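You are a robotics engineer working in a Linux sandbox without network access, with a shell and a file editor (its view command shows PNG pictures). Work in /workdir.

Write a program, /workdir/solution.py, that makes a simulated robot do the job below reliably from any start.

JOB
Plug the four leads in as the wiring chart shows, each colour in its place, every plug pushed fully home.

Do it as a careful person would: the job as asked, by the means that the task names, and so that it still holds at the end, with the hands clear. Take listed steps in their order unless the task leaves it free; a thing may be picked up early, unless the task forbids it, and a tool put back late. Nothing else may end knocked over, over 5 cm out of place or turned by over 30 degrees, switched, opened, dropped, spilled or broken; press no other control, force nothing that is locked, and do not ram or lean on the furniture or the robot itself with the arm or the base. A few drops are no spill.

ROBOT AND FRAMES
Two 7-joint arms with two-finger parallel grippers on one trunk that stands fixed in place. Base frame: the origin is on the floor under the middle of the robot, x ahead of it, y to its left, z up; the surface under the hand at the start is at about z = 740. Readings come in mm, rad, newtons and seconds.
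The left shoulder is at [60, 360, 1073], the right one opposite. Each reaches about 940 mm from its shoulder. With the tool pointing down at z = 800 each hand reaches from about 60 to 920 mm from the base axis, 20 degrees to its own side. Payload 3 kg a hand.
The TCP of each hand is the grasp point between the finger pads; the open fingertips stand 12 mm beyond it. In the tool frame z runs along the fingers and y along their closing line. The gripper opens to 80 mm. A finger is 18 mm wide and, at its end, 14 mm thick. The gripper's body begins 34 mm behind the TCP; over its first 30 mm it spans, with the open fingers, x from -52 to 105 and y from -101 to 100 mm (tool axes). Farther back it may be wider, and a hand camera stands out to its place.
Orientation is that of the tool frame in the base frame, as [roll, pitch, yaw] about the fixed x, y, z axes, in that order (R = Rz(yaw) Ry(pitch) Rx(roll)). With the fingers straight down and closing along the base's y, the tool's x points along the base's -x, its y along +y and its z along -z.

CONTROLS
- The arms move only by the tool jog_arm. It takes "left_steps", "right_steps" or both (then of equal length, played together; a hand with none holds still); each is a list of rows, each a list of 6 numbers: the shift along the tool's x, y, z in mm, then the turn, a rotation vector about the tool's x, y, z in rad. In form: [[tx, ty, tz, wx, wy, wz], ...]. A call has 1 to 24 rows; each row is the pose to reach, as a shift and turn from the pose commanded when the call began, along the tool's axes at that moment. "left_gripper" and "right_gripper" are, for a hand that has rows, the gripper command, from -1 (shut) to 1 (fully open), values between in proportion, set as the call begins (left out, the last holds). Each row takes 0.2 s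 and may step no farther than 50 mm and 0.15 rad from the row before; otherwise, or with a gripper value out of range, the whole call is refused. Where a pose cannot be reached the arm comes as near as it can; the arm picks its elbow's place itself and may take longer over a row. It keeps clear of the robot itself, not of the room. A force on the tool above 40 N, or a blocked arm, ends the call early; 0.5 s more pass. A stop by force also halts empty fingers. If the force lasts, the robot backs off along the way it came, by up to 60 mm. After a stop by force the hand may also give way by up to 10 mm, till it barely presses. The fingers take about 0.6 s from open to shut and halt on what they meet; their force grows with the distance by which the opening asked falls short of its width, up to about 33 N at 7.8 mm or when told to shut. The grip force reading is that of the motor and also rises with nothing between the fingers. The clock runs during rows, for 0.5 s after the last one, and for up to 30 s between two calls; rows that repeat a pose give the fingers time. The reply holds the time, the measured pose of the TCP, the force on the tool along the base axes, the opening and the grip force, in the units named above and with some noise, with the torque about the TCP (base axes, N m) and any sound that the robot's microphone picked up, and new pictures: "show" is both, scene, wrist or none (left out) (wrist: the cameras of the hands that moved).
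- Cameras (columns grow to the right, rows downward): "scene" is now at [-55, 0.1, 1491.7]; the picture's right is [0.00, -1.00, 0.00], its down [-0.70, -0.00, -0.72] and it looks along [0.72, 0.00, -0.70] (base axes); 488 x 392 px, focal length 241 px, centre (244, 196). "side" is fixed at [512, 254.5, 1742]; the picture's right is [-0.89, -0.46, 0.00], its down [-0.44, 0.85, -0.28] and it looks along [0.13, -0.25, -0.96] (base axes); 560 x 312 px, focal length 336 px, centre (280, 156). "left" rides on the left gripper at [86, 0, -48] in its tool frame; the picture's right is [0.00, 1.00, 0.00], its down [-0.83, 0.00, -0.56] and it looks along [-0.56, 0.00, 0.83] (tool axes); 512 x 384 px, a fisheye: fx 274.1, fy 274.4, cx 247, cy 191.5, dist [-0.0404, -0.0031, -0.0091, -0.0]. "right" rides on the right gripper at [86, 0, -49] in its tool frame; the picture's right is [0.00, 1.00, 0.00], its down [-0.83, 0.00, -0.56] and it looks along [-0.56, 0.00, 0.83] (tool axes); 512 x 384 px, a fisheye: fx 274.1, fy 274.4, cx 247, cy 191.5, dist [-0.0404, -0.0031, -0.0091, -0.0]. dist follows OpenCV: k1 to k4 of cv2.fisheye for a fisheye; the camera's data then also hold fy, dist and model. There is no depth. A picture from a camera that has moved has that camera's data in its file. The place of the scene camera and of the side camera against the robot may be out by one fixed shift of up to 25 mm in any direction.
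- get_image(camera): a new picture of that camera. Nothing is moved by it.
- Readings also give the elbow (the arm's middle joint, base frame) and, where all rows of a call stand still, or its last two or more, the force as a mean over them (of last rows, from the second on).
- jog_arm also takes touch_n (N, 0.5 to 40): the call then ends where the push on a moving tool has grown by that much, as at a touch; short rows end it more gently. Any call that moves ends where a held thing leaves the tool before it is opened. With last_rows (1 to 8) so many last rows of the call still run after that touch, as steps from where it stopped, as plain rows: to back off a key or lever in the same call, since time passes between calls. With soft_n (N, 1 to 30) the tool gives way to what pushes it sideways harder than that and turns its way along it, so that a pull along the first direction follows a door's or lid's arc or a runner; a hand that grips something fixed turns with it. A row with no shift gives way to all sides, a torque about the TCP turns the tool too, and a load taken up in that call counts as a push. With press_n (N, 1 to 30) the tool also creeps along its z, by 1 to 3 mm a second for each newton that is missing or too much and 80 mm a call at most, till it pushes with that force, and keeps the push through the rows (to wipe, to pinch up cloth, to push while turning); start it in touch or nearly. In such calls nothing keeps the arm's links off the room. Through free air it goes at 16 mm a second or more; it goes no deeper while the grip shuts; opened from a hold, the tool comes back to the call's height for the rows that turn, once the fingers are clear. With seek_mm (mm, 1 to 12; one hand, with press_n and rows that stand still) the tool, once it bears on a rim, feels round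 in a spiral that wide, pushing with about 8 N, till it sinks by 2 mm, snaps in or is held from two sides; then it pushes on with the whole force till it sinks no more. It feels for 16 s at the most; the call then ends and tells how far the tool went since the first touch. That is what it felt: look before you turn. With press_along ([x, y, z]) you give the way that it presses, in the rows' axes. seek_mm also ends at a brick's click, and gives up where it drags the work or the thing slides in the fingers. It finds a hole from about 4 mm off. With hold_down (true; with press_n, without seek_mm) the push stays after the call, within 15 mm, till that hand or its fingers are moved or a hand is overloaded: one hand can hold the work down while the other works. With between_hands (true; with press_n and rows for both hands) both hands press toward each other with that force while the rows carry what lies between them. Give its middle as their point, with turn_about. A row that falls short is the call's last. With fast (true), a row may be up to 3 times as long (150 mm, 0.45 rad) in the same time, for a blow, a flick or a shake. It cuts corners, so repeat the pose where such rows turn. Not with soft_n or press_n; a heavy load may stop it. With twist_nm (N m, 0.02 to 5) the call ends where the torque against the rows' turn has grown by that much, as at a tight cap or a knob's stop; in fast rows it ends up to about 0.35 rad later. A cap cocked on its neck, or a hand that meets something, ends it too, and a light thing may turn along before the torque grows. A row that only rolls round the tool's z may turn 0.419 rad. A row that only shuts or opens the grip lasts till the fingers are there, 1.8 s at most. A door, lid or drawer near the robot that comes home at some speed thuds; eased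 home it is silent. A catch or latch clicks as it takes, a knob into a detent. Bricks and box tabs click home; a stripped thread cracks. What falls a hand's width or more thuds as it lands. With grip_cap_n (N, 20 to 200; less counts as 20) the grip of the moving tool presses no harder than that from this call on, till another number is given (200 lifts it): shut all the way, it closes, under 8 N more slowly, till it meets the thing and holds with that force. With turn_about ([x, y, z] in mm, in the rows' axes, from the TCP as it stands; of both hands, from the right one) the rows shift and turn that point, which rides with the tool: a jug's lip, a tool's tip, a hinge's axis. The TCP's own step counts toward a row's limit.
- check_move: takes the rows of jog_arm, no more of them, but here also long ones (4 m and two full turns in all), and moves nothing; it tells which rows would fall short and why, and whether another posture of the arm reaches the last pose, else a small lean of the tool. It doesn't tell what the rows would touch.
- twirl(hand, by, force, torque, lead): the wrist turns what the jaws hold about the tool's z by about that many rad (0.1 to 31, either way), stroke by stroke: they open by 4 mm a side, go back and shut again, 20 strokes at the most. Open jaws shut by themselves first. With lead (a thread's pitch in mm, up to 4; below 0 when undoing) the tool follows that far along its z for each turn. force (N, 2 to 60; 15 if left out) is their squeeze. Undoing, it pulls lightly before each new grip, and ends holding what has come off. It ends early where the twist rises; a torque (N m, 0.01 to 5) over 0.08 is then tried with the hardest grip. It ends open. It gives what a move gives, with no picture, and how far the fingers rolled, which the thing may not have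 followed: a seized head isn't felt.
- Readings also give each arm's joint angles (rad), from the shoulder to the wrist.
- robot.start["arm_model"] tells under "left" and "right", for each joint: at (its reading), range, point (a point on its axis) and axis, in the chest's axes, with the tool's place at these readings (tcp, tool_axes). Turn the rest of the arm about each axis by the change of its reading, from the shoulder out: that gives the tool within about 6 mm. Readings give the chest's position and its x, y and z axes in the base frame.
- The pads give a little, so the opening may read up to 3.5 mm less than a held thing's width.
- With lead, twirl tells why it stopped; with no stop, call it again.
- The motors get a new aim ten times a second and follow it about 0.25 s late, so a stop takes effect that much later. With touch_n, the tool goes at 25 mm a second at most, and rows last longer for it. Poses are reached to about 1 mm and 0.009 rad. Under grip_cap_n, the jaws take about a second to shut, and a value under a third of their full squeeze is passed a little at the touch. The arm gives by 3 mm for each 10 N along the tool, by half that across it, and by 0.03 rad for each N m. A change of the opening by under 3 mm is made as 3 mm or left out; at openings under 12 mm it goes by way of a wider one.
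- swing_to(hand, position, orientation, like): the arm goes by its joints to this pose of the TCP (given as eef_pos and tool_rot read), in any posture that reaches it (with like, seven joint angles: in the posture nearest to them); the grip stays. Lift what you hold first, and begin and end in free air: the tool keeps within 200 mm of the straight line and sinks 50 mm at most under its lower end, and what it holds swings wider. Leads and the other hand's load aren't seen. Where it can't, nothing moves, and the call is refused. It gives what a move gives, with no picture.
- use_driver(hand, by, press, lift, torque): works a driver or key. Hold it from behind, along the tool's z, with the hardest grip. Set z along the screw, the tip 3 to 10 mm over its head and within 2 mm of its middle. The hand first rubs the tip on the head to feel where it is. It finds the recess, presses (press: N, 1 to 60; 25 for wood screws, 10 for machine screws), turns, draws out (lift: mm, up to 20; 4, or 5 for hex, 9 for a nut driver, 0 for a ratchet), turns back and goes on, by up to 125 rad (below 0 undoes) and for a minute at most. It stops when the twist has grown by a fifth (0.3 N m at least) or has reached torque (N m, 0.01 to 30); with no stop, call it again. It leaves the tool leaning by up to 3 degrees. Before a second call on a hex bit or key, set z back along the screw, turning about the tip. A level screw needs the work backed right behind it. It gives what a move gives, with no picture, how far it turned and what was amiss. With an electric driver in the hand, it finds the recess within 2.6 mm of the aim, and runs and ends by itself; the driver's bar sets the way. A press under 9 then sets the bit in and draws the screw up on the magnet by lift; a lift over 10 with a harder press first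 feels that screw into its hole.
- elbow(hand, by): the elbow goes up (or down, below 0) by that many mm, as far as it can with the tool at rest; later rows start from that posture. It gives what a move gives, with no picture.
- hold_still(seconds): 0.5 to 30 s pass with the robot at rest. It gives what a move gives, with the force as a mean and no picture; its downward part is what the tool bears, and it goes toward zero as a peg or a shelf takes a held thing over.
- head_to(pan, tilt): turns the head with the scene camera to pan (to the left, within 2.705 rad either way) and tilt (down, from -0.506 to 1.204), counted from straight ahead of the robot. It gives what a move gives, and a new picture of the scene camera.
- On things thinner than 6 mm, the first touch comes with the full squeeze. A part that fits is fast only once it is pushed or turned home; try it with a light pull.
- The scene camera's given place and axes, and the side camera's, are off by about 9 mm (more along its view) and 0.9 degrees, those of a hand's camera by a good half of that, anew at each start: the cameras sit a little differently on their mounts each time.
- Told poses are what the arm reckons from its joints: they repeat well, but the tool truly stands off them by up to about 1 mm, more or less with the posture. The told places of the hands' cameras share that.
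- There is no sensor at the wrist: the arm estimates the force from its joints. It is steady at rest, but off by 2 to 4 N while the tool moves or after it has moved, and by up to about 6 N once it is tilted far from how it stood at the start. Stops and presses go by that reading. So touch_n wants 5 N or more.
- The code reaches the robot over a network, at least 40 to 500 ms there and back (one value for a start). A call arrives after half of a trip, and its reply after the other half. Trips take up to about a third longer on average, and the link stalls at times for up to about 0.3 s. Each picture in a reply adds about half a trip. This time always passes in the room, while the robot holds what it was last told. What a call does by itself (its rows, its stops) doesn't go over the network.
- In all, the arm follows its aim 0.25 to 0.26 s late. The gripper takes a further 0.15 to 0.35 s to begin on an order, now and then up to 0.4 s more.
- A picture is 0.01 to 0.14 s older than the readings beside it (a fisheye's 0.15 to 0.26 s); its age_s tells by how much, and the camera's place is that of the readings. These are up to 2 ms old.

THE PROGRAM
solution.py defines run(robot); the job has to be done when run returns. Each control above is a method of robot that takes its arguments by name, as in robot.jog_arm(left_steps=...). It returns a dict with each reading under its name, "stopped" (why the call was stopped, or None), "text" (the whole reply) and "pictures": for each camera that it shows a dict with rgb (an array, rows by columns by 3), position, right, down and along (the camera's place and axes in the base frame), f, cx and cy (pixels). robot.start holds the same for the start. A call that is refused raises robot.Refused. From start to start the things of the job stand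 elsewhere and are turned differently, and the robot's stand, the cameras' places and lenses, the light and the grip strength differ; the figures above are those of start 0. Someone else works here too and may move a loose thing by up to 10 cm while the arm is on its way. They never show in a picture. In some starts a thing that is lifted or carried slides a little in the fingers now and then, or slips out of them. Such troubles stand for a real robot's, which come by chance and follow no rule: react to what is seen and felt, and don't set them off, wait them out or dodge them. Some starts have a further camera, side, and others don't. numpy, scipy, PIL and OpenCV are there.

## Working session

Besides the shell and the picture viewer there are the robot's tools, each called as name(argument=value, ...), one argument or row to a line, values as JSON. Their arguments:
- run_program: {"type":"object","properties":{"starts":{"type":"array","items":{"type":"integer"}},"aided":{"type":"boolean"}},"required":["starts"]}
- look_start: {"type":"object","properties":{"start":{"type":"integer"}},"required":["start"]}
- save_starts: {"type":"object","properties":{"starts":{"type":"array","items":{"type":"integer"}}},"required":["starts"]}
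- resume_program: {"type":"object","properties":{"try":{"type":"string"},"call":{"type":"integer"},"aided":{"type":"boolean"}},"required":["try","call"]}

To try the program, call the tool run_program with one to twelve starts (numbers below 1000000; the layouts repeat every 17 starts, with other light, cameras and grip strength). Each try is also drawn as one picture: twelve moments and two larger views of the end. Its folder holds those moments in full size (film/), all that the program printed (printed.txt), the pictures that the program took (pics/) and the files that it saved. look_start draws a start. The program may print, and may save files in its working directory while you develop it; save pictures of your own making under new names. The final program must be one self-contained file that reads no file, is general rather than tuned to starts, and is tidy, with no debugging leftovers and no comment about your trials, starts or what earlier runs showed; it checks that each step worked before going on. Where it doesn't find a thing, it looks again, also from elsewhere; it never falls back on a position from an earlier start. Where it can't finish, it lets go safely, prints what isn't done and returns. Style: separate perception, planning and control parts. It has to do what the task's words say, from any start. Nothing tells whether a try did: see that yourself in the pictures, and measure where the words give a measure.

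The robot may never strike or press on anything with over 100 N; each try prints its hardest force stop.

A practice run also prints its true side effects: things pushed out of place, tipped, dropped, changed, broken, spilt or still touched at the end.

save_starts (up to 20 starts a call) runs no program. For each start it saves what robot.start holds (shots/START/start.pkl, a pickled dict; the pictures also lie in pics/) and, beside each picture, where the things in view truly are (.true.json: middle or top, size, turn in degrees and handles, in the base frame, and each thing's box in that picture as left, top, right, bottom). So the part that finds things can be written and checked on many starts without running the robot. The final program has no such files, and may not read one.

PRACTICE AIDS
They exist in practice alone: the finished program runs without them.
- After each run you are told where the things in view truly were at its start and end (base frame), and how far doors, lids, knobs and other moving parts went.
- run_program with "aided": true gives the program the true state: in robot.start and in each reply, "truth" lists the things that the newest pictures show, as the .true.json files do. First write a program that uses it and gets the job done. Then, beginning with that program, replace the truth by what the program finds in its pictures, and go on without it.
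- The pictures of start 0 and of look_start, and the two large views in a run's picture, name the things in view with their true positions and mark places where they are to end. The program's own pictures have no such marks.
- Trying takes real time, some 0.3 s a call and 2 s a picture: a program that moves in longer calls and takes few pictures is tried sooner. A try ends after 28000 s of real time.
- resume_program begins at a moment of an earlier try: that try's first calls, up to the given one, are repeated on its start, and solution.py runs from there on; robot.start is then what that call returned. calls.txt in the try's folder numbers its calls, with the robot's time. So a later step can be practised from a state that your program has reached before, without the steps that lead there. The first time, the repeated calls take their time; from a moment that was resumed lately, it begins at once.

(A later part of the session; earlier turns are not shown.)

run_program(
  starts=[0,5,6,7],
  aided=true,
)

```text
start 0: the program ran to its end; ended at 456 s after 305 calls; force stops 0; side effects: none; picture: runs/018_start0/film.png
truly, at the start (base frame, mm): yellow lead middle [558.0, 45.0, 743.0]; yellow plug middle [658.0, 97.0, 747.0], turned -94.0 degrees; yellow plug middle [649.0, -23.0, 747.0], turned -94.0 degrees; red lead middle [585.0, -362.0, 743.0]; red plug middle [672.0, -290.0, 747.0], turned -82.0 degrees; red plug middle [688.0, -409.0, 747.0], turned -82.0 degrees; blue lead middle [593.0, 311.0, 743.0]; blue plug middle [706.0, 320.0, 747.0], turned -117.0 degrees; blue plug middle [651.0, 214.0, 747.0], turned -117.0 degrees; green lead middle [552.0, -101.0, 743.0]; green plug middle [662.0, -76.0, 747.0], turned -109.0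 degrees; green plug middle [623.0, -189.0, 747.0], turned -109.0 degrees; second strobe middle [859.0, -212.0, 799.0], turned -86.0 degrees; first strobe middle [841.0, -26.0, 799.0], turned -101.0 degrees; strobe controller middle [864.0, 167.0, 762.0], turned -98.0 degrees; third strobe middle [861.0, -399.0, 799.0], turned -98.0 degrees
truly, at the end (base frame, mm): yellow lead middle [873.0, 260.0, 833.0]; yellow plug middle [869.0, 324.0, 792.0], turned 118.0 degrees; yellow plug middle [828.0, 213.0, 792.0], turned -72.0 degrees; red lead middle [815.0, 88.0, 887.0]; red plug middle [807.0, 22.0, 792.0], turned 92.0 degrees; red plug middle [816.0, 134.0, 792.0], turned 45.0 degrees; blue lead middle [593.0, 311.0, 743.0]; blue plug middle [706.0, 320.0, 747.0], turned -117.0 degrees; blue plug middle [651.0, 214.0, 747.0], turned -117.0 degrees; green lead middle [767.0, -203.0, 797.0]; green plug middle [820.0, -255.0, 792.0], turned 127.0 degrees; green plug middle [644.0, -243.0, 747.0], turned 119.0 degrees; second strobe middle [859.0, -212.0, 799.0], turned -86.0 degrees; third strobe middle [861.0, -399.0, 799.0], turned -98.0 degrees; first strobe middle [841.0, -26.0, 799.0], turned -101.0 degrees; wiring chart middle [1034.0, -21.0, 882.0], turned -90.0 degrees
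heta 44.8 true tilt 0 centre err [-0.3 -0.9  0.5] socket err [1.4 0.5] w 13.0
   push [c157 d32] from 10.3 to 29.9 calls 2 True [-6.3 -3.5 24.9]
   end [c160 d33] [808.0, 22.0, 792.0] 1
[c163 d34] RED ('move', -0.3, False, array([-232.,   52.])) left cost 0.2 yaw -1.02 daring 0.0 t 247.8
   aim [c172 d36] err along 2.5 across -2.4 up 0.0 yaw -3 tilt 89 rel [-90.  32.] dir -157
[c186 d37] RED ('CONTROL', 'OUT') left cost 1.0 yaw -0.15 daring 0.0 t 289.6
   aim [c192 d39] err along -0.4 across 0.8 up 0.0 yaw -1 tilt 90 rel [-170.   34.] dir -156
   sight [c206 d42] theta 46.1 true tilt 1 centre err [-0.9  1.4 -0.1] socket err [ 0.4 -1.5] w 13.0
   push [c210 d42] from 10.6 to 30.9 calls 2 True [-5.7  4.7 26.4]
   end [c214 d43] [816.0, 134.0, 792.0] 1
[c214 d43] GREEN ('STROBE 2', 'LINK') right cost 1.6 yaw 0.60 daring 0.0 t 324.6
   aim [c226 d45] err along 1.7 across 0.7 up 0.0 yaw 0 tilt 90
   sight [c245 d49] theta 46.4 true tilt 1 centre err [-0.2 -0.6  0.6] socket err [-0.6  0.1] w 13.0
   push [c249 d49] from 10.7 to 30.0 calls 2 True [-4.1 -1.4 24.2]
   end [c252 d50] [820.0, -255.0, 792.0] 0
[c256 d51] GREEN ('move', -0.3, False, array([-237.,   22.])) right cost 0.3 yaw -0.89 daring 0.0 t 388.4
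   aim [c264 d53] err along 0.0 across 0.1 up 1.0 yaw -4 tilt 86 rel [-131.   38.] dir -145
[c278 d54] GREEN ('STROBE 3', 'IN') right cost 1.2 yaw 0.15 daring 0.0 t 420.3
[c282 d55] Setback: the GREEN plug lies otherwise than was thought
[c282 d55] GREEN ('STROBE 3', 'IN') right cost 1.2 yaw 0.15 daring 0.0 t 427.1
[c286 d56] Setback: the GREEN plug lies otherwise than was thought
[c286 d56] GREEN ('STROBE 3', 'IN') right cost 1.2 yaw 0.15 daring 0.0 t 432.9
[c290 d57] Setback: the GREEN plug lies otherwise than was thought
[c290 d57] GREEN ('STROBE 3', 'IN') right cost 1.2 yaw 0.15 daring 0.0 t 438.9
[c292 d58] Setback: the GREEN plug lies otherwise than was thought
[c292 d58] GREEN ('STROBE 3', 'IN') right cost 1.2 yaw 0.15 daring 0.0 t 440.2
[c296 d59] Setback: the GREEN plug lies otherwise than was thought
[c296 d59] GREEN ('STROBE 3', 'IN') right cost 1.2 yaw 0.15 daring 0.0 t 446.1
[c298 d60] Setback: the GREEN plug lies otherwise than was thought
[c298 d60] GREEN ('STROBE 3', 'IN') right cost 1.2 yaw 0.15 daring 0.0 t 447.6
[c302 d61] Setback: the GREEN plug lies otherwise than was thought
[c302 d61] GREEN ('STROBE 3', 'IN') right cost 1.2 yaw 0.15 daring 0.0 t 453.5
STOP the GREEN plug lies otherwise than was thought
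DONE 5 t 454.9 calls 304 pics 63

start 5: the program ran to its end; ended at 177 s after 111 calls; force stops 0; side effects: none; picture: runs/018_start5/film.png
truly, at the start (base frame, mm): yellow lead middle [445.0, 171.0, 743.0]; yellow plug middle [531.0, 245.0, 747.0], turned -81.0 degrees; yellow plug middle [549.0, 126.0, 747.0], turned -81.0 degrees; red lead middle [526.0, -301.0, 743.0]; red plug middle [623.0, -243.0, 747.0], turned -91.0 degrees; red plug middle [620.0, -363.0, 747.0], turned -91.0 degrees; blue lead middle [479.0, 380.0, 743.0]; blue plug middle [575.0, 439.0, 747.0], turned -91.0 degrees; blue plug middle [574.0, 319.0, 747.0], turned -91.0 degrees; green lead middle [508.0, -14.0, 743.0]; green plug middle [621.0, -28.0, 747.0], turned -129.0 degrees; green plug middle [545.0, -121.0, 747.0], turned -129.0 degrees; second strobe middle [778.0, -96.0, 799.0], turned -91.0 degrees; third strobe middle [752.0, -283.0, 799.0], turned -91.0 degrees; first strobe middle [751.0, 72.0, 799.0], turned -89.0 degrees; strobe controller middle [744.0, 272.0, 762.0], turned -85.0 degrees
truly, at the end (base frame, mm): yellow lead middle [445.0, 171.0, 743.0]; yellow plug middle [531.0, 245.0, 747.0], turned -81.0 degrees; yellow plug middle [549.0, 126.0, 747.0], turned -81.0 degrees; red lead middle [526.0, -301.0, 743.0]; red plug middle [623.0, -243.0, 747.0], turned -91.0 degrees; red plug middle [620.0, -363.0, 747.0], turned -91.0 degrees; blue lead middle [479.0, 380.0, 743.0]; blue plug middle [575.0, 439.0, 747.0], turned -91.0 degrees; blue plug middle [574.0, 319.0, 747.0], turned -91.0 degrees; green lead middle [673.0, -104.0, 785.0]; green plug middle [522.0, -127.0, 747.0], turned -74.0 degrees; green plug middle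 [735.0, -135.0, 792.0], turned 88.0 degrees; second strobe middle [778.0, -96.0, 799.0], turned -91.0 degrees; third strobe middle [752.0, -283.0, 799.0], turned -91.0 degrees; first strobe middle [751.0, 72.0, 799.0], turned -89.0 degrees; wiring chart middle [941.0, 68.0, 882.0], turned -89.0 degrees
[c30 d9] GREEN ('STROBE 2', 'LINK') right cost 2.4 yaw -0.00 daring 0.0 t 50.7
   aim [c39 d11] err along -0.4 across 0.6 up 0.0 yaw 1 tilt 90
   sight [c59 d15] theta 44.7 true tilt 1 centre err [-1.  -0.5 -0.9] socket err [0.1 0.2] w 13.0
   push [c65 d15] from 11.3 to 32.9 calls 4 True [-3.1 -1.8 25.8]
   end [c68 d16] [735.0, -135.0, 792.0] 1
[c72 d17] GREEN ('move', -0.3, False, array([-245.,   13.])) right cost 0.1 yaw -0.05 daring 0.0 t 131.0
   aim [c80 d19] err along 0.1 across -0.4 up 1.0 yaw -7 tilt 81 rel [-143.  -33.] dir -159
[c93 d20] GREEN ('STROBE 3', 'IN') right cost 1.6 yaw -0.00 daring 0.0 t 161.2
[c96 d21] Setback: the GREEN plug lies otherwise than was thought
[c96 d21] GREEN ('STROBE 3', 'IN') right cost 1.6 yaw -0.00 daring 0.0 t 164.5
[c98 d22] Setback: the GREEN plug lies otherwise than was thought
[c98 d22] GREEN ('STROBE 3', 'IN') right cost 1.6 yaw -0.00 daring 0.0 t 166.1
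[c100 d23] Setback: the GREEN plug lies otherwise than was thought
[c100 d23] GREEN ('STROBE 3', 'IN') right cost 1.6 yaw -0.00 daring 0.0 t 167.8
[c102 d24] Setback: the GREEN plug lies otherwise than was thought
[c102 d24] GREEN ('STROBE 3', 'IN') right cost 1.6 yaw -0.00 daring 0.0 t 169.4
[c104 d25] Setback: the GREEN plug lies otherwise than was thought
[c104 d25] GREEN ('STROBE 3', 'IN') right cost 1.6 yaw -0.00 daring 0.0 t 171.1
[c106 d26] Setback: the GREEN plug lies otherwise than was thought
[c106 d26] GREEN ('STROBE 3', 'IN') right cost 1.6 yaw -0.00 daring 0.0 t 172.7
[c108 d27] Setback: the GREEN plug lies otherwise than was thought
[c108 d27] GREEN ('STROBE 3', 'IN') right cost 1.6 yaw -0.00 daring 0.0 t 174.3
STOP the GREEN plug lies otherwise than was thought
DONE 1 t 176.0 calls 110 pics 29

start 6: the program ran to its end; ended at 790 s after 493 calls; force stops 0; side effects: none; picture: runs/018_start6/film.png
truly, at the start (base frame, mm): yellow lead middle [529.0, 96.0, 743.0]; yellow plug middle [641.0, 85.0, 747.0], turned -127.0 degrees; yellow plug middle [568.0, -10.0, 747.0], turned -127.0 degrees; red lead middle [539.0, -321.0, 743.0]; red plug middle [649.0, -295.0, 747.0], turned -109.0 degrees; red plug middle [609.0, -409.0, 747.0], turned -109.0 degrees; blue lead middle [541.0, 221.0, 743.0]; blue plug middle [600.0, 317.0, 747.0], turned -64.0 degrees; blue plug middle [653.0, 210.0, 747.0], turned -64.0 degrees; green lead middle [542.0, -180.0, 743.0]; green plug middle [620.0, -97.0, 747.0], turned -75.0 degrees; green plug middle [651.0, -213.0, 747.0], turned -75.0 degrees; second strobe middle [802.0, -215.0, 799.0], turned -90.0 degrees; strobe controller middle [802.0, 158.0, 762.0], turned -100.0 degrees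; third strobe middle [810.0, -412.0, 799.0], turned -89.0 degrees; foot switch middle [827.0, 313.0, 768.0], turned -81.0 degrees
truly, at the end (base frame, mm): yellow lead middle [774.0, 244.0, 888.0]; yellow plug middle [767.0, 205.0, 792.0], turned 114.0 degrees; yellow plug middle [785.0, 307.0, 792.0], turned 59.0 degrees; red lead middle [755.0, 95.0, 825.0]; red plug middle [753.0, 126.0, 792.0], turned 127.0 degrees; red plug middle [775.0, 12.0, 792.0], turned 49.0 degrees; blue lead middle [541.0, 221.0, 743.0]; blue plug middle [600.0, 317.0, 747.0], turned -64.0 degrees; blue plug middle [653.0, 210.0, 747.0], turned -64.0 degrees; green lead middle [704.0, -209.0, 800.0]; green plug middle [760.0, -255.0, 792.0], turned 128.0 degrees; green plug middle [597.0, -269.0, 747.0], turned 137.0 degrees; second strobe middle [802.0, -215.0, 799.0], turned -90.0 degrees; third strobe middle [810.0, -412.0, 799.0], turned -89.0 degrees; first strobe middle [814.0, -32.0, 799.0], turned -95.0 degrees; wiring chart middle [985.0, -33.0, 882.0], turned -92.0 degrees
60] err along 0.1 across -0.5 up 0.0 yaw -1 tilt 90 rel [-146.   21.] dir -149
[c329 d61] GREEN ('move', -0.3, False, array([-234.,  -28.])) right cost 0.2 yaw 0.12 daring 0.0 t 526.9
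   aim [c337 d63] err along -0.2 across -0.2 up 0.0 yaw -0 tilt 90 rel [-136.    7.] dir -130
[c350 d64] GREEN ('move', 0.3, True, array([-231.,  -27.])) right cost 0.4 yaw -3.02 daring 0.0 t 562.9
   aim [c357 d66] err along 3.5 across 0.5 up 0.0 yaw -4 tilt 88 rel [-68. -88.] dir -82
[c369 d67] GREEN ('move', -0.3, False, array([-234.,  -28.])) right cost 0.2 yaw 0.12 daring 0.0 t 592.2
   aim [c380 d69] err along -0.2 across 0.1 up 0.0 yaw 0 tilt 90 rel [-153.   -4.] dir -132
[c393 d70] GREEN ('move', -0.3, False, array([-234.,  -28.])) right cost 0.2 yaw 0.12 daring 0.0 t 631.9
   aim [c401 d72] err along -0.1 across -0.5 up 0.0 yaw -0 tilt 90 rel [-152.    9.] dir -136
[c414 d73] GREEN ('move', -0.3, False, array([-234.,  -28.])) right cost 0.2 yaw 0.12 daring 0.0 t 667.4
   aim [c422 d75] err along 0.5 across -0.4 up 0.0 yaw 0 tilt 90 rel [-153.   15.] dir -139
[c435 d76] GREEN ('move', -0.3, False, array([-234.,  -28.])) right cost 0.2 yaw 0.12 daring 0.0 t 702.9
   aim [c443 d78] err along -0.5 across 0.3 up 0.0 yaw -0 tilt 90 rel [-149.    8.] dir -134
[c456 d79] GREEN ('move', -0.3, False, array([-234.,  -28.])) right cost 0.2 yaw 0.12 daring 0.0 t 738.2
   aim [c464 d81] err along 0.4 across -0.6 up 0.0 yaw -2 tilt 90 rel [-151.    6.] dir -133
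[c477 d82] GREEN ('STROBE 3', 'IN') right cost 1.0 yaw 0.15 daring 0.0 t 774.3
[c480 d83] Setback: the GREEN plug lies otherwise than was thought
[c480 d83] GREEN ('STROBE 3', 'IN') right cost 0.9 yaw 0.15 daring 0.0 t 778.0
[c482 d84] Setback: the GREEN plug lies otherwise than was thought
[c482 d84] GREEN ('STROBE 3', 'IN') right cost 1.0 yaw 0.15 daring 0.0 t 779.9
[c484 d85] Setback: the GREEN plug lies otherwise than was thought
[c484 d85] GREEN ('STROBE 3', 'IN') right cost 1.0 yaw 0.15 daring 0.0 t 781.6
[c486 d86] Setback: the GREEN plug lies otherwise than was thought
[c486 d86] GREEN ('STROBE 3', 'IN') right cost 0.9 yaw 0.15 daring 0.0 t 783.4
[c488 d87] Setback: the GREEN plug lies otherwise than was thought
[c488 d87] GREEN ('STROBE 3', 'IN') right cost 1.0 yaw 0.15 daring 0.0 t 785.3
[c490 d88] Setback: the GREEN plug lies otherwise than was thought
[c490 d88] GREEN ('STROBE 3', 'IN') right cost 0.9 yaw 0.15 daring 0.0 t 787.1
STOP the GREEN plug lies otherwise than was thought
DONE 5 t 789.0 calls 492 pics 90

start 7: the program ran to its end; ended at 266 s after 162 calls; force stops 0; side effects: none; picture: runs/018_start7/film.png
truly, at the start (base frame, mm): yellow lead middle [491.0, 87.0, 743.0]; yellow plug middle [602.0, 107.0, 747.0], turned -111.0 degrees; yellow plug middle [558.0, -5.0, 747.0], turned -111.0 degrees; red lead middle [403.0, -285.0, 743.0]; red plug middle [515.0, -265.0, 747.0], turned -112.0 degrees; red plug middle [470.0, -377.0, 747.0], turned -112.0 degrees; blue lead middle [545.0, 422.0, 743.0]; blue plug middle [655.0, 449.0, 747.0], turned -108.0 degrees; blue plug middle [617.0, 335.0, 747.0], turned -108.0 degrees; green lead middle [514.0, -176.0, 743.0]; green plug middle [610.0, -116.0, 747.0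], turned -90.0 degrees; green plug middle [611.0, -236.0, 747.0], turned -90.0 degrees; strobe controller middle [746.0, 205.0, 762.0], turned -99.0 degrees; foot switch middle [789.0, 349.0, 768.0], turned -92.0 degrees; first strobe middle [748.0, 22.0, 799.0], turned -86.0 degrees; second strobe middle [765.0, -168.0, 799.0], turned -93.0 degrees
truly, at the end (base frame, mm): yellow lead middle [491.0, 87.0, 743.0]; yellow plug middle [602.0, 107.0, 747.0], turned -111.0 degrees; yellow plug middle [558.0, -5.0, 747.0], turned -111.0 degrees; red lead middle [403.0, -285.0, 743.0]; red plug middle [515.0, -265.0, 747.0], turned -112.0 degrees; red plug middle [470.0, -377.0, 747.0], turned -112.0 degrees; blue lead middle [545.0, 422.0, 743.0]; blue plug middle [655.0, 449.0, 747.0], turned -108.0 degrees; blue plug middle [617.0, 335.0, 747.0], turned -108.0 degrees; green lead middle [681.0, -143.0, 802.0]; green plug middle [721.0, -206.0, 792.0], turned 128.0 degrees; green plug middle [562.0, -165.0, 747.0], turned 118.0 degrees; second strobe middle [765.0, -168.0, 799.0], turned -93.0 degrees; first strobe middle [748.0, 22.0, 799.0], turned -86.0 degrees; third strobe middle [794.0, -340.0, 799.0], turned -88.0 degrees; strobe controller middle [746.0, 205.0, 762.0], turned -99.0 degrees
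[c30 d9] GREEN ('STROBE 2', 'LINK') right cost 2.6 yaw 0.60 daring 0.0 t 57.6
   aim [c39 d11] err along 2.0 across 1.0 up 0.0 yaw -0 tilt 90
   sight [c66 d15] theta 45.9 true tilt 0 centre err [0.8 1.1 1.2] socket err [ 1.1 -1.7] w 13.2
   push [c70 d15] from 10.2 to 29.6 calls 2 True [-2.9  1.3 26.2]
   end [c73 d16] [721.0, -206.0, 792.0] 1
[c78 d17] GREEN ('move', -0.3, False, array([-232.,   55.])) right cost 0.2 yaw -0.23 daring 0.0 t 138.3
   aim [c88 d19] err along 0.5 across -1.8 up 0.0 yaw -0 tilt 90 rel [-125.   15.] dir -139
[c102 d20] GREEN ('move', -0.3, False, array([-232.,   55.])) right cost 0.2 yaw -0.23 daring 0.0 t 177.5
   aim [c110 d22] err along -0.9 across -1.1 up 0.0 yaw -2 tilt 90 rel [-138.   59.] dir -152
[c123 d23] GREEN ('move', -0.3, False, array([-232.,   55.])) right cost 0.2 yaw -0.23 daring 0.0 t 211.9
   aim [c131 d25] err along 0.6 across -1.7 up 0.0 yaw -0 tilt 90 rel [-136.   65.] dir -156
[c144 d26] GREEN ('STROBE 3', 'IN') right cost 1.3 yaw 0.15 daring 0.0 t 246.4
[c147 d27] Setback: the GREEN plug lies otherwise than was thought
[c147 d27] GREEN ('STROBE 3', 'IN') right cost 1.2 yaw 0.15 daring 0.0 t 250.5
[c149 d28] Setback: the GREEN plug lies otherwise than was thought
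[c149 d28] GREEN ('STROBE 3', 'IN') right cost 1.2 yaw 0.15 daring 0.0 t 252.5
[c151 d29] Setback: the GREEN plug lies otherwise than was thought
[c151 d29] GREEN ('STROBE 3', 'IN') right cost 1.2 yaw 0.15 daring 0.0 t 254.3
[c153 d30] Setback: the GREEN plug lies otherwise than was thought
[c153 d30] GREEN ('STROBE 3', 'IN') right cost 1.2 yaw 0.15 daring 0.0 t 256.3
[c155 d31] Setback: the GREEN plug lies otherwise than was thought
[c155 d31] GREEN ('STROBE 3', 'IN') right cost 1.2 yaw 0.15 daring 0.0 t 258.3
[c157 d32] Setback: the GREEN plug lies otherwise than was thought
[c157 d32] GREEN ('STROBE 3', 'IN') right cost 1.2 yaw 0.15 daring 0.0 t 260.2
[c159 d33] Setback: the GREEN plug lies otherwise than was thought
[c159 d33] GREEN ('STROBE 3', 'IN') right cost 1.2 yaw 0.15 daring 0.0 t 262.1
STOP the GREEN plug lies otherwise than was thought
DONE 1 t 264.2 calls 161 pics 35
```

```bash
cd /workdir && wc -l parts/*.py
```

```text
  208 parts/p1_base.py
   90 parts/p2_see.py
  189 parts/p2b_sockets.py
  115 parts/p2c_leads.py
  107 parts/p2d_hold.py
  239 parts/p3_arm.py
  285 parts/p4_plan.py
  122 parts/p5_rig.py
   88 parts/p6_scout.py
  214 parts/p7_job.py
 1657 total
```

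```bash
cd /workdir && cat parts/p1_base.py && cat parts/p3_arm.py
```

```text
"""Plug four jack leads into a chain of strobes, as the wiring chart shows.

The hand cameras find the boxes, their sockets and the chart, and are calibrated on the
sockets. A plug is gripped off the table with the hand leaning by 45 degrees, so that half a
roll of the wrist stands it upright in full view of the hand camera. It is sighted onto its
socket and pushed home. Lengths are in mm, in the base frame unless said otherwise.

Parts: geometry and the model of the work, perception, planning, control.
"""
import itertools
from dataclasses import dataclass, field, replace
from functools import cache, cached_property

import cv2
import numpy as np
from scipy.interpolate import CubicSpline
from scipy.ndimage import gaussian_filter1d
from scipy.optimize import least_squares, linear_sum_assignment
from scipy.spatial.transform import Rotation

# ======================================================================================
# Geometry and the model of the work
# ======================================================================================

HANDS = ("left", "right")
SIDE = {"left": 1, "right": -1}
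UP = np.array([0.0, 0.0, 1.0])
TABLE_Z = 740.0
DECK_Z = TABLE_Z + 44.0             # the tops of the boxes, where the sockets are
SOCKET_PITCH = 80.0                 # between the two sockets of one box

# A plug, along its axis from the middle of its coloured barrel.
BARREL_RADIUS, BARREL_HALF, PIN_RADIUS = 7.0, 15.0, 3.0
BOOT_END, GRIP_PLACE, PIN_END = -27.0, -4.0, 49.0
SEATED_Z = DECK_Z + 19.0            # the middle of the barrel of a plug that is fully home

LEAN = np.pi / 4                    # of the hand from the vertical, gripping and plugging in
CAMERA_PLACE = np.array([86.0, 0.0, -48.0])     # in the tool frame
CAMERA_SLANT = np.radians(34.0)                 # of its view from the tool's z


def unit(vector):
    vector = np.asarray(vector, float)
    return vector / np.linalg.norm(vector, axis=-1, keepdims=True)


def level(yaw):
    """The horizontal direction with this yaw."""
    return np.array([np.cos(yaw), np.sin(yaw), 0.0])


def yaw_of(vector):
    return float(np.arctan2(vector[1], vector[0]))


def wrap(angle):
    return (angle + np.pi) % (2 * np.pi) - np.pi


def at_height(point, z):
    return np.array([point[0], point[1], z], float)


def flat_distance(a, b):
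    return np.linalg.norm(np.asarray(a)[..., :2] - np.asarray(b)[..., :2], axis=-1)


def rotation(vector):
    return Rotation.from_rotvec(vector).as_matrix()


def rotation_vector(matrix):
    return Rotation.from_matrix(matrix).as_rotvec()


def tool_axes(yaw, lean, camera_ahead=False):
    """Fingers down, leaning toward yaw, with the camera on that side or on the other."""
    z = level(yaw) * np.sin(lean) - UP * np.cos(lean)
    x = (level(yaw) * np.cos(lean) + UP * np.sin(lean)) * (1 if camera_ahead else -1)
    return np.column_stack([x, np.cross(z, x), z])


@dataclass
class Pose:
    """A pose of the TCP."""
    position: np.ndarray
    axes: np.ndarray

    def shifted(self, shift):
        return Pose(self.position + shift, self.axes)

    def to_base(self, point):
        return self.position + np.asarray(point) @ self.axes.T

    def to_tool(self, point):
        return (np.asarray(point) - self.position) @ self.axes

    def toward(self, other, share):
        turn = rotation_vector(self.axes.T @ other.axes)
        return Pose(self.position + share * (other.position - self.position),
                    self.axes @ rotation(share * turn))

    def steps_to(self, other, shift, turn):
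        """How many steps of at most this shift and turn lead to the other pose."""
        angle = np.linalg.norm(rotation_vector(self.axes.T @ other.axes))
        way = np.linalg.norm(other.position - self.position)
        return max(1, int(np.ceil(max(way / shift, angle / turn))))


@dataclass
class Block:
    """An upright box that the robot must keep clear of."""
    middle: np.ndarray
    half: tuple
    yaw: float = 0.0

    def distance(self, points):
        local = np.abs((points - self.middle) @ rotation(UP * self.yaw)) - self.half
        return np.linalg.norm(np.maximum(local, 0), axis=-1) + np.minimum(local.max(-1), 0)


@dataclass
class Plug:
    """The middle of a plug's barrel and the direction of its pin."""
    middle: np.ndarray
    axis: np.ndarray

    def point(self, along):
        return self.middle + along * self.axis

    def in_tool(self, pose):
        return Plug(pose.to_tool(self.middle), self.axis @ pose.axes)

    def in_base(self, pose):
        return Plug(pose.to_base(self.middle), pose.axes @ self.axis)


@dataclass
class Kind:
    """A kind of box: its sockets from left to right, and its parts as (front, back, half
    width, top), measured from the middle of its row of sockets."""
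    labels: tuple
    parts: tuple


KINDS = {
    "PEDAL": Kind(("OUT",), ((-30, 120, 38, DECK_Z), (35, 120, 38, DECK_Z + 14))),
    "CONTROL": Kind(("PEDAL", "OUT"), ((-30, 115, 75, DECK_Z),)),
    "STROBE": Kind(("IN", "LINK"), ((-30, 115, 75, DECK_Z), (55, 115, 75, DECK_Z + 74))),
}


@dataclass
class Device:
    """A box; origin is the middle of its row of sockets, yaw points to its back."""
    kind: str
    origin: np.ndarray
    yaw: float
    name: str = ""

    def point(self, back, left, up=0.0):
        return self.origin + back * level(self.yaw) + left * level(self.yaw + np.pi / 2) + up * UP

    def socket(self, label):
        labels = KINDS[self.kind].labels
        return self.point(0.0, SOCKET_PITCH * ((len(labels) - 1) / 2 - labels.index(label)))

    def blocks(self):
        return [Block(at_height(self.point((front + back) / 2, 0), (TABLE_Z + top) / 2),
                      ((back - front) / 2, half, (top - TABLE_Z) / 2), self.yaw)
                for front, back, half, top in KINDS[self.kind].parts]


@dataclass
class Bench:
    """What is known of the work. A socket goes by (name of its box, its label)."""
    devices: dict = field(default_factory=dict)     # name -> Device
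    wiring: dict = field(default_factory=dict)      # colour -> its two sockets
    plugged: set = field(default_factory=set)       # the sockets that hold a plug
    loose: dict = field(default_factory=dict)       # colour -> the Plugs lying about
    cords: dict = field(default_factory=dict)       # colour -> points of its lead on the table

    def place(self, socket):
        return self.devices[socket[0]].socket(socket[1])

    def open_ends(self, colour):
        return [socket for socket in self.wiring[colour] if socket not in self.plugged]

    def unfinished(self):
        return [colour for colour in self.wiring if self.open_ends(colour)]

    def seated(self, socket):
        return Plug(at_height(self.place(socket), SEATED_Z), -UP)

    def anchors(self, colour):
        """The plugs of this lead that are in their sockets."""
        return [self.seated(socket) for socket in self.wiring[colour] if socket in self.plugged]

    def blocks(self, without=None):
        """The boxes, the plugs in them (but for one socket) and the chart behind them."""
        blocks = [block for device in self.devices.values() for block in device.blocks()]
        blocks += [Block(self.seated(socket).middle, (radius, radius, top)) for socket in self.plugged - {without}
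                   for radius, top in ((BARREL_RADIUS, BARREL_HALF), (3.5, -BOOT_END))]
        if self.devices:
            row = np.median([device.origin[0] for device in self.devices.values()])
            blocks.append(Block(np.array([row + 270.0, 0.0, TABLE_Z]), (100.0, 900.0, 320.0)))
        return blocks


# ======================================================================================
# Planning
# ======================================================================================

TRUNK = Block(np.array([-40.0, 0.0, 1100.0]), (150.0, 170.0, 500.0))
TABLE = Block(np.array([700.0, 0.0, TABLE_Z - 100.0]), (600.0, 1200.0, 100.0))


def parked_pose(hand):
    return Pose(np.array([340.0, SIDE[hand] * 640.0, TABLE_Z + 390.0]), tool_axes(-1.3 * SIDE[hand], 0.0))


def hand_outline(opening):
    """Points on the outside of a hand, in the tool frame, and the gap that each must keep."""
    body = [(side * x, y, z) for x, z in ((0, -35), (20, -35), (27, -60), (32, -100))
            for side in (-1, 1) for y in np.linspace(-100, 100, 17)]
    fittings = [(x, y, z) for x, z in ((-52, -42), (-52, -82), (68, -57), (87, -45), (105, -70))
                for y in (-16, 0, 16)]
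    fingers = [(x, side * (opening / 2 + y), z) for x in (-9, 9) for side in (-1, 1)
               for y, z in ((0, 12), (14, 12), (15, -6), (26, -26))]
    gaps = [5.0] * (len(body) + len(fittings)) + [1.0] * len(fingers)
    return np.array(body + fittings + fingers, float), np.array(gaps)


def hand_room(poses, blocks, opening):
    """The least spare gap between the hand at these poses and the blocks."""
    outline, gaps = hand_outline(opening)
    points = np.array([pose.to_base(outline) for pose in poses])
    return min([(block.distance(points) - gaps).min() for block in blocks], default=np.inf)


def subdivided(poses, shift=45.0, turn=0.3):
    fine = [poses[0]]
    for start, end in zip(poses, poses[1:]):
        count = start.steps_to(end, shift, turn)
        fine += [start.toward(end, i / count) for i in range(1, count)] + [end]
    return fine


@dataclass
class Route:
    """Poses of one hand, close together, with the joint angles for each."""
    hand: str
    poses: list
    postures: np.ndarray
    cost: float

    def index(self, pose):
        return next(i for i, own in enumerate(self.poses) if own is pose)

    def reversed(self):
        return Route(self.hand, self.poses[::-1], self.postures[::-1], self.cost)

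    def nearest(self, pose, last):
        """The index, up to last, of the route's pose that is most like this one."""
        return int(np.argmin([own.steps_to(pose, 1.0, 0.01) for own in self.poses[:last + 1]]))


class ArmModel:
    """The kinematics of one arm, for many postures at once."""
    SEEDS = 48
    LINK_GAP = 15.0

    def __init__(self, start, hand):
        model = start["arm_model"][hand]
        chest, origin = np.array(start["chest axes"]).T, np.array(start["chest position"])
        self.hand = hand
        self.rest = np.array(model["at"])
        self.low, self.high = np.array(model["range"]).T
        self.points = np.array(model["point"]) @ chest.T + origin
        self.axes = unit(np.array(model["axis"]) @ chest.T)
        self.crosses = np.array([np.cross(np.eye(3), axis) for axis in self.axes])
        self.tool = Pose(chest @ model["tcp"] + origin,
                         Rotation.from_matrix(chest @ np.array(model["tool_axes"]).T).as_matrix())
        self.easy_low = np.maximum(self.low + 0.35, [-2.0, 0.2, -2.0, 0.85, -9, -9, -9])
        self.high[3] = min(self.high[3], 2.85)         # folded further, the arm meets itself
        self.easy_high = np.minimum(self.high - 0.35, [2.0, 9, 2.0, 9, 9, 2.3, 9])
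        self.seeds = np.random.default_rng(0).uniform(
            [-1.0, 0.3, -1.0, 1.2, -2.5, 0.0, -3.2], [1.0, 1.2, 1.0, 2.4, 2.5, 1.5, 1.7],
            (self.SEEDS, 7))
        self.balls = self._link_balls()
        self.other_arm = Block(np.array([220.0, -SIDE[hand] * 660.0, TABLE_Z + 550.0]), (240.0, 130.0, 170.0))

    def _link_balls(self):
        """The links as (the joint that carries it, middle, radius)."""
        elbow, wrist = self.points[3], self.points[4]
        forearm = self.axes[4] * np.sign(self.axes[4] @ (wrist - elbow))
        bulge = self.axes[5] * (-80.0 if self.hand == "left" else 80.0)
        return [(2, elbow, 105.0), (3, wrist - 300 * forearm, 70.0), (4, wrist - 210 * forearm, 70.0),
                (4, wrist - 100 * forearm + bulge, 48.0), (4, wrist + bulge, 55.0), (5, wrist, 62.0),
                *[(5, self.tool.to_base([0, 0, -back]), 58.0) for back in (150, 207, 250)]]

    def _links(self, postures):
        """How each link has turned and shifted from its place at the rest posture."""
        turn, shift = np.eye(3), np.zeros(3)
        links = []
        for point, cross, angle in zip(self.points, self.crosses, (postures - self.rest).T):
            angle = angle[:, None, None]
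            own = np.eye(3) + np.sin(angle) * cross + (1 - np.cos(angle)) * (cross @ cross)
            shift = shift + (turn @ (point - own @ point)[..., None])[..., 0]
            turn = turn @ own
            links.append((turn, shift))
        return links

    def tool_at(self, postures):
        turn, shift = self._links(postures)[-1]
        return turn @ self.tool.position + shift, turn @ self.tool.axes

    def pose_at(self, posture):
        places, axes = self.tool_at(posture[None])
        return Pose(places[0], axes[0])

    def span(self, pose):
        """How far the arm is stretched with the tool at this pose; 1 is its whole length."""
        shoulder, elbow, wrist = self.points[1], self.points[3], self.points[5]
        length = np.linalg.norm(elbow - shoulder) + np.linalg.norm(wrist - elbow)
        return np.linalg.norm(pose.to_base([0.0, 0.0, self.tool.to_tool(wrist)[2]]) - shoulder) / length

    def _excess(self, postures):
        return postures - np.clip(postures, self.easy_low, self.easy_high)

    def solve(self, postures, pose, rounds):
        """Moves the postures to the pose, away from the joints' ends; also tells the misses."""
        for remaining in range(rounds, -1, -1):
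            links = self._links(postures)
            tcp = links[-1][0] @ self.tool.position + links[-1][1]
            off = pose.axes @ (links[-1][0] @ self.tool.axes).transpose(0, 2, 1)
            error = np.hstack([(pose.position - tcp) / 300.0, rotation_vector(off)])
            if remaining == 0:
                return postures, np.linalg.norm(error, axis=1)
            axes = np.stack([turn @ axis for (turn, _), axis in zip(links, self.axes)], 1)
            points = np.stack([turn @ p + shift for (turn, shift), p in zip(links, self.points)], 1)
            columns = np.concatenate([np.cross(axes, tcp[:, None] - points) / 300.0, axes], 2)
            jacobian = columns.transpose(0, 2, 1)
            ease = -0.15 * self._excess(postures) * (remaining > 2)
            wanted = error[..., None] - jacobian @ ease[..., None]
            step = ease + (columns @ np.linalg.solve(jacobian @ columns + 1e-3 * np.eye(6), wanted))[..., 0]
            step *= 0.4 / np.maximum(np.abs(step).max(1, keepdims=True), 0.4)
            postures = np.clip(postures + step, self.low + 0.08, self.high - 0.08)

    def link_room(self, postures, blocks):
        """The spare gap between the links and the table, the trunk, the parked arm and the blocks."""
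        links = self._links(postures)
        middles = np.stack([links[j][0] @ middle + links[j][1] for j, middle, _ in self.balls], 1)
        distance = np.min([middles[..., 2] - TABLE_Z, *[b.distance(middles) for b in [TRUNK, self.other_arm, *blocks]]], 0)
        hand_gap = self.other_arm.distance(self.tool_at(postures)[0]) - 120.0
        return np.minimum((distance - [radius for _, _, radius in self.balls]).min(1), hand_gap) - self.LINK_GAP

    def routes(self, poses, blocks, anchor=0, postures=None):
        """The ways to lead the tool through the poses without a change of posture, best first.
        They are grown both ways from the pose with the index anchor."""
        before, after = subdivided(poses[:anchor + 1])[::-1], subdivided(poses[anchor:])
        if postures is None:
            postures, miss = self.solve(self.seeds, poses[anchor], 30)
            postures = postures[miss < 0.004]
        if not len(postures):
            return []
        sound = np.ones(len(postures), bool)
        halves = []
        for half in (before, after):
            chain = [postures]
            for pose in half[1:]:
                reached, miss = self.solve(chain[-1], pose, 5)
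                sound &= (miss < 0.008) & (np.abs(reached - chain[-1]).max(1) < 0.7)
                chain.append(reached)
                if not sound.any():
                    return []
            halves.append(chain)
        chains = np.stack(halves[0][:0:-1] + halves[1], 1)[sound]
        room = self.link_room(chains.reshape(-1, 7), blocks).reshape(len(chains), -1).min(1)
        strain = (self._excess(chains) ** 2).sum(2)
        cost = (10 * strain.max(1) + 10 * strain.mean(1) + np.maximum(1 - room / 40.0, 0)
                + 0.1 * np.linalg.norm(np.diff(chains, axis=1), axis=2).sum(1))
        return [Route(self.hand, before[:0:-1] + after, chains[i], cost[i])
                for i in np.argsort(cost) if room[i] > 0]

    def bridged(self, firsts, seconds, blocks):
        """The best route that goes on from one of the first to one of the second by a move of the
        joints, in which the hand stays high and points down; or None."""
        def cost(pair):
            return pair[0].cost + pair[1].cost + 0.2 * np.linalg.norm(pair[1].postures[0] - pair[0].postures[-1])

        for first, second in sorted(itertools.product(firsts, seconds), key=cost)[:300:3]:
            start, end = first.postures[-1], second.postures[0]
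            postures = np.linspace(start, end, 3 + int(np.abs(end - start).max() / 0.2))
            places, axes = self.tool_at(postures)
            low, high = places[[0, -1]].min(0) - (70.0, 70.0, 25.0), places[[0, -1]].max(0) + (50.0, 70.0, 150.0)
            if ((low < places) & (places < high)).all() and axes[:, 2, 2].max() < -0.3 and self._room(postures, blocks) > 10.0:
                poses = first.poses + [Pose(*pair) for pair in zip(places, axes)][1:-1] + second.poses
                return Route(self.hand, poses, np.vstack([first.postures, postures[1:-1], second.postures]), cost((first, second)))
        return None

    def stride(self, route, first, last):
        """How far along the route one move by the joints may go without straying from it."""
        places = np.array([pose.position for pose in subdivided(route.poses[first:last + 1], 6.0)])
        for end in range(first + 2, last + 1):
            swept, _ = self.tool_at(np.linspace(route.postures[first], route.postures[end], 7))
            stray = np.linalg.norm(swept[:, None] - places, axis=2).min(1).max()
            if stray > 10.0 or np.abs(route.postures[end] - route.postures[first]).max() > 1.3:
                return end - 1
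        return last

    def _is_free(self, start, end, blocks, least):
        postures = np.linspace(start, end, 3 + int(np.abs(end - start).max() / 0.06))
        return self._room(postures, blocks) > least

    def _room(self, postures, blocks):
        poses = [Pose(*pair) for pair in zip(*self.tool_at(postures))]
        return min(self.link_room(postures, blocks).min(), hand_room(poses, [TABLE, TRUNK, *blocks], 80.0))

    def _raised(self, posture, rise):
        pose = self.pose_at(posture).shifted(rise * UP - 0.3 * rise * level(0.0))
        return self.solve(posture[None], pose, 15)[0][0]

    def transit(self, start, goal, blocks):
        """Postures that lead from start to goal by moves of the joints, clear of everything."""
        least = min(15.0, self._room(np.array([start, goal]), blocks) - 1.0)
        ways = [[start, goal]]
        for rise in (100.0, 200.0, 300.0):
            up, over = self._raised(start, rise), self._raised(goal, rise)
            ways += [[start, up, goal], [start, over, goal], [start, up, over, goal],
                     [start, up, self.rest, over, goal]]
        for way in ways:
            legs = list(zip(way, way[1:]))
            if all(self._is_free(a, b, blocks, least) for a, b in legs):
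                return [posture for a, b in legs
                        for posture in np.linspace(a, b, 2 + int(np.abs(b - a).max() / 1.3))[1:]]
        return None


def viewing_pose(target, distance, yaw, slant, camera_ahead=False):
    """The pose from which the hand camera looks at the target, toward yaw and so far from the
    vertical."""
    lean = slant + (CAMERA_SLANT if camera_ahead else -CAMERA_SLANT)
    axes = tool_axes(yaw, lean, camera_ahead)
    sight = level(yaw) * np.sin(slant) - UP * np.cos(slant)
    return Pose(target - distance * sight - axes @ CAMERA_PLACE, axes)
```

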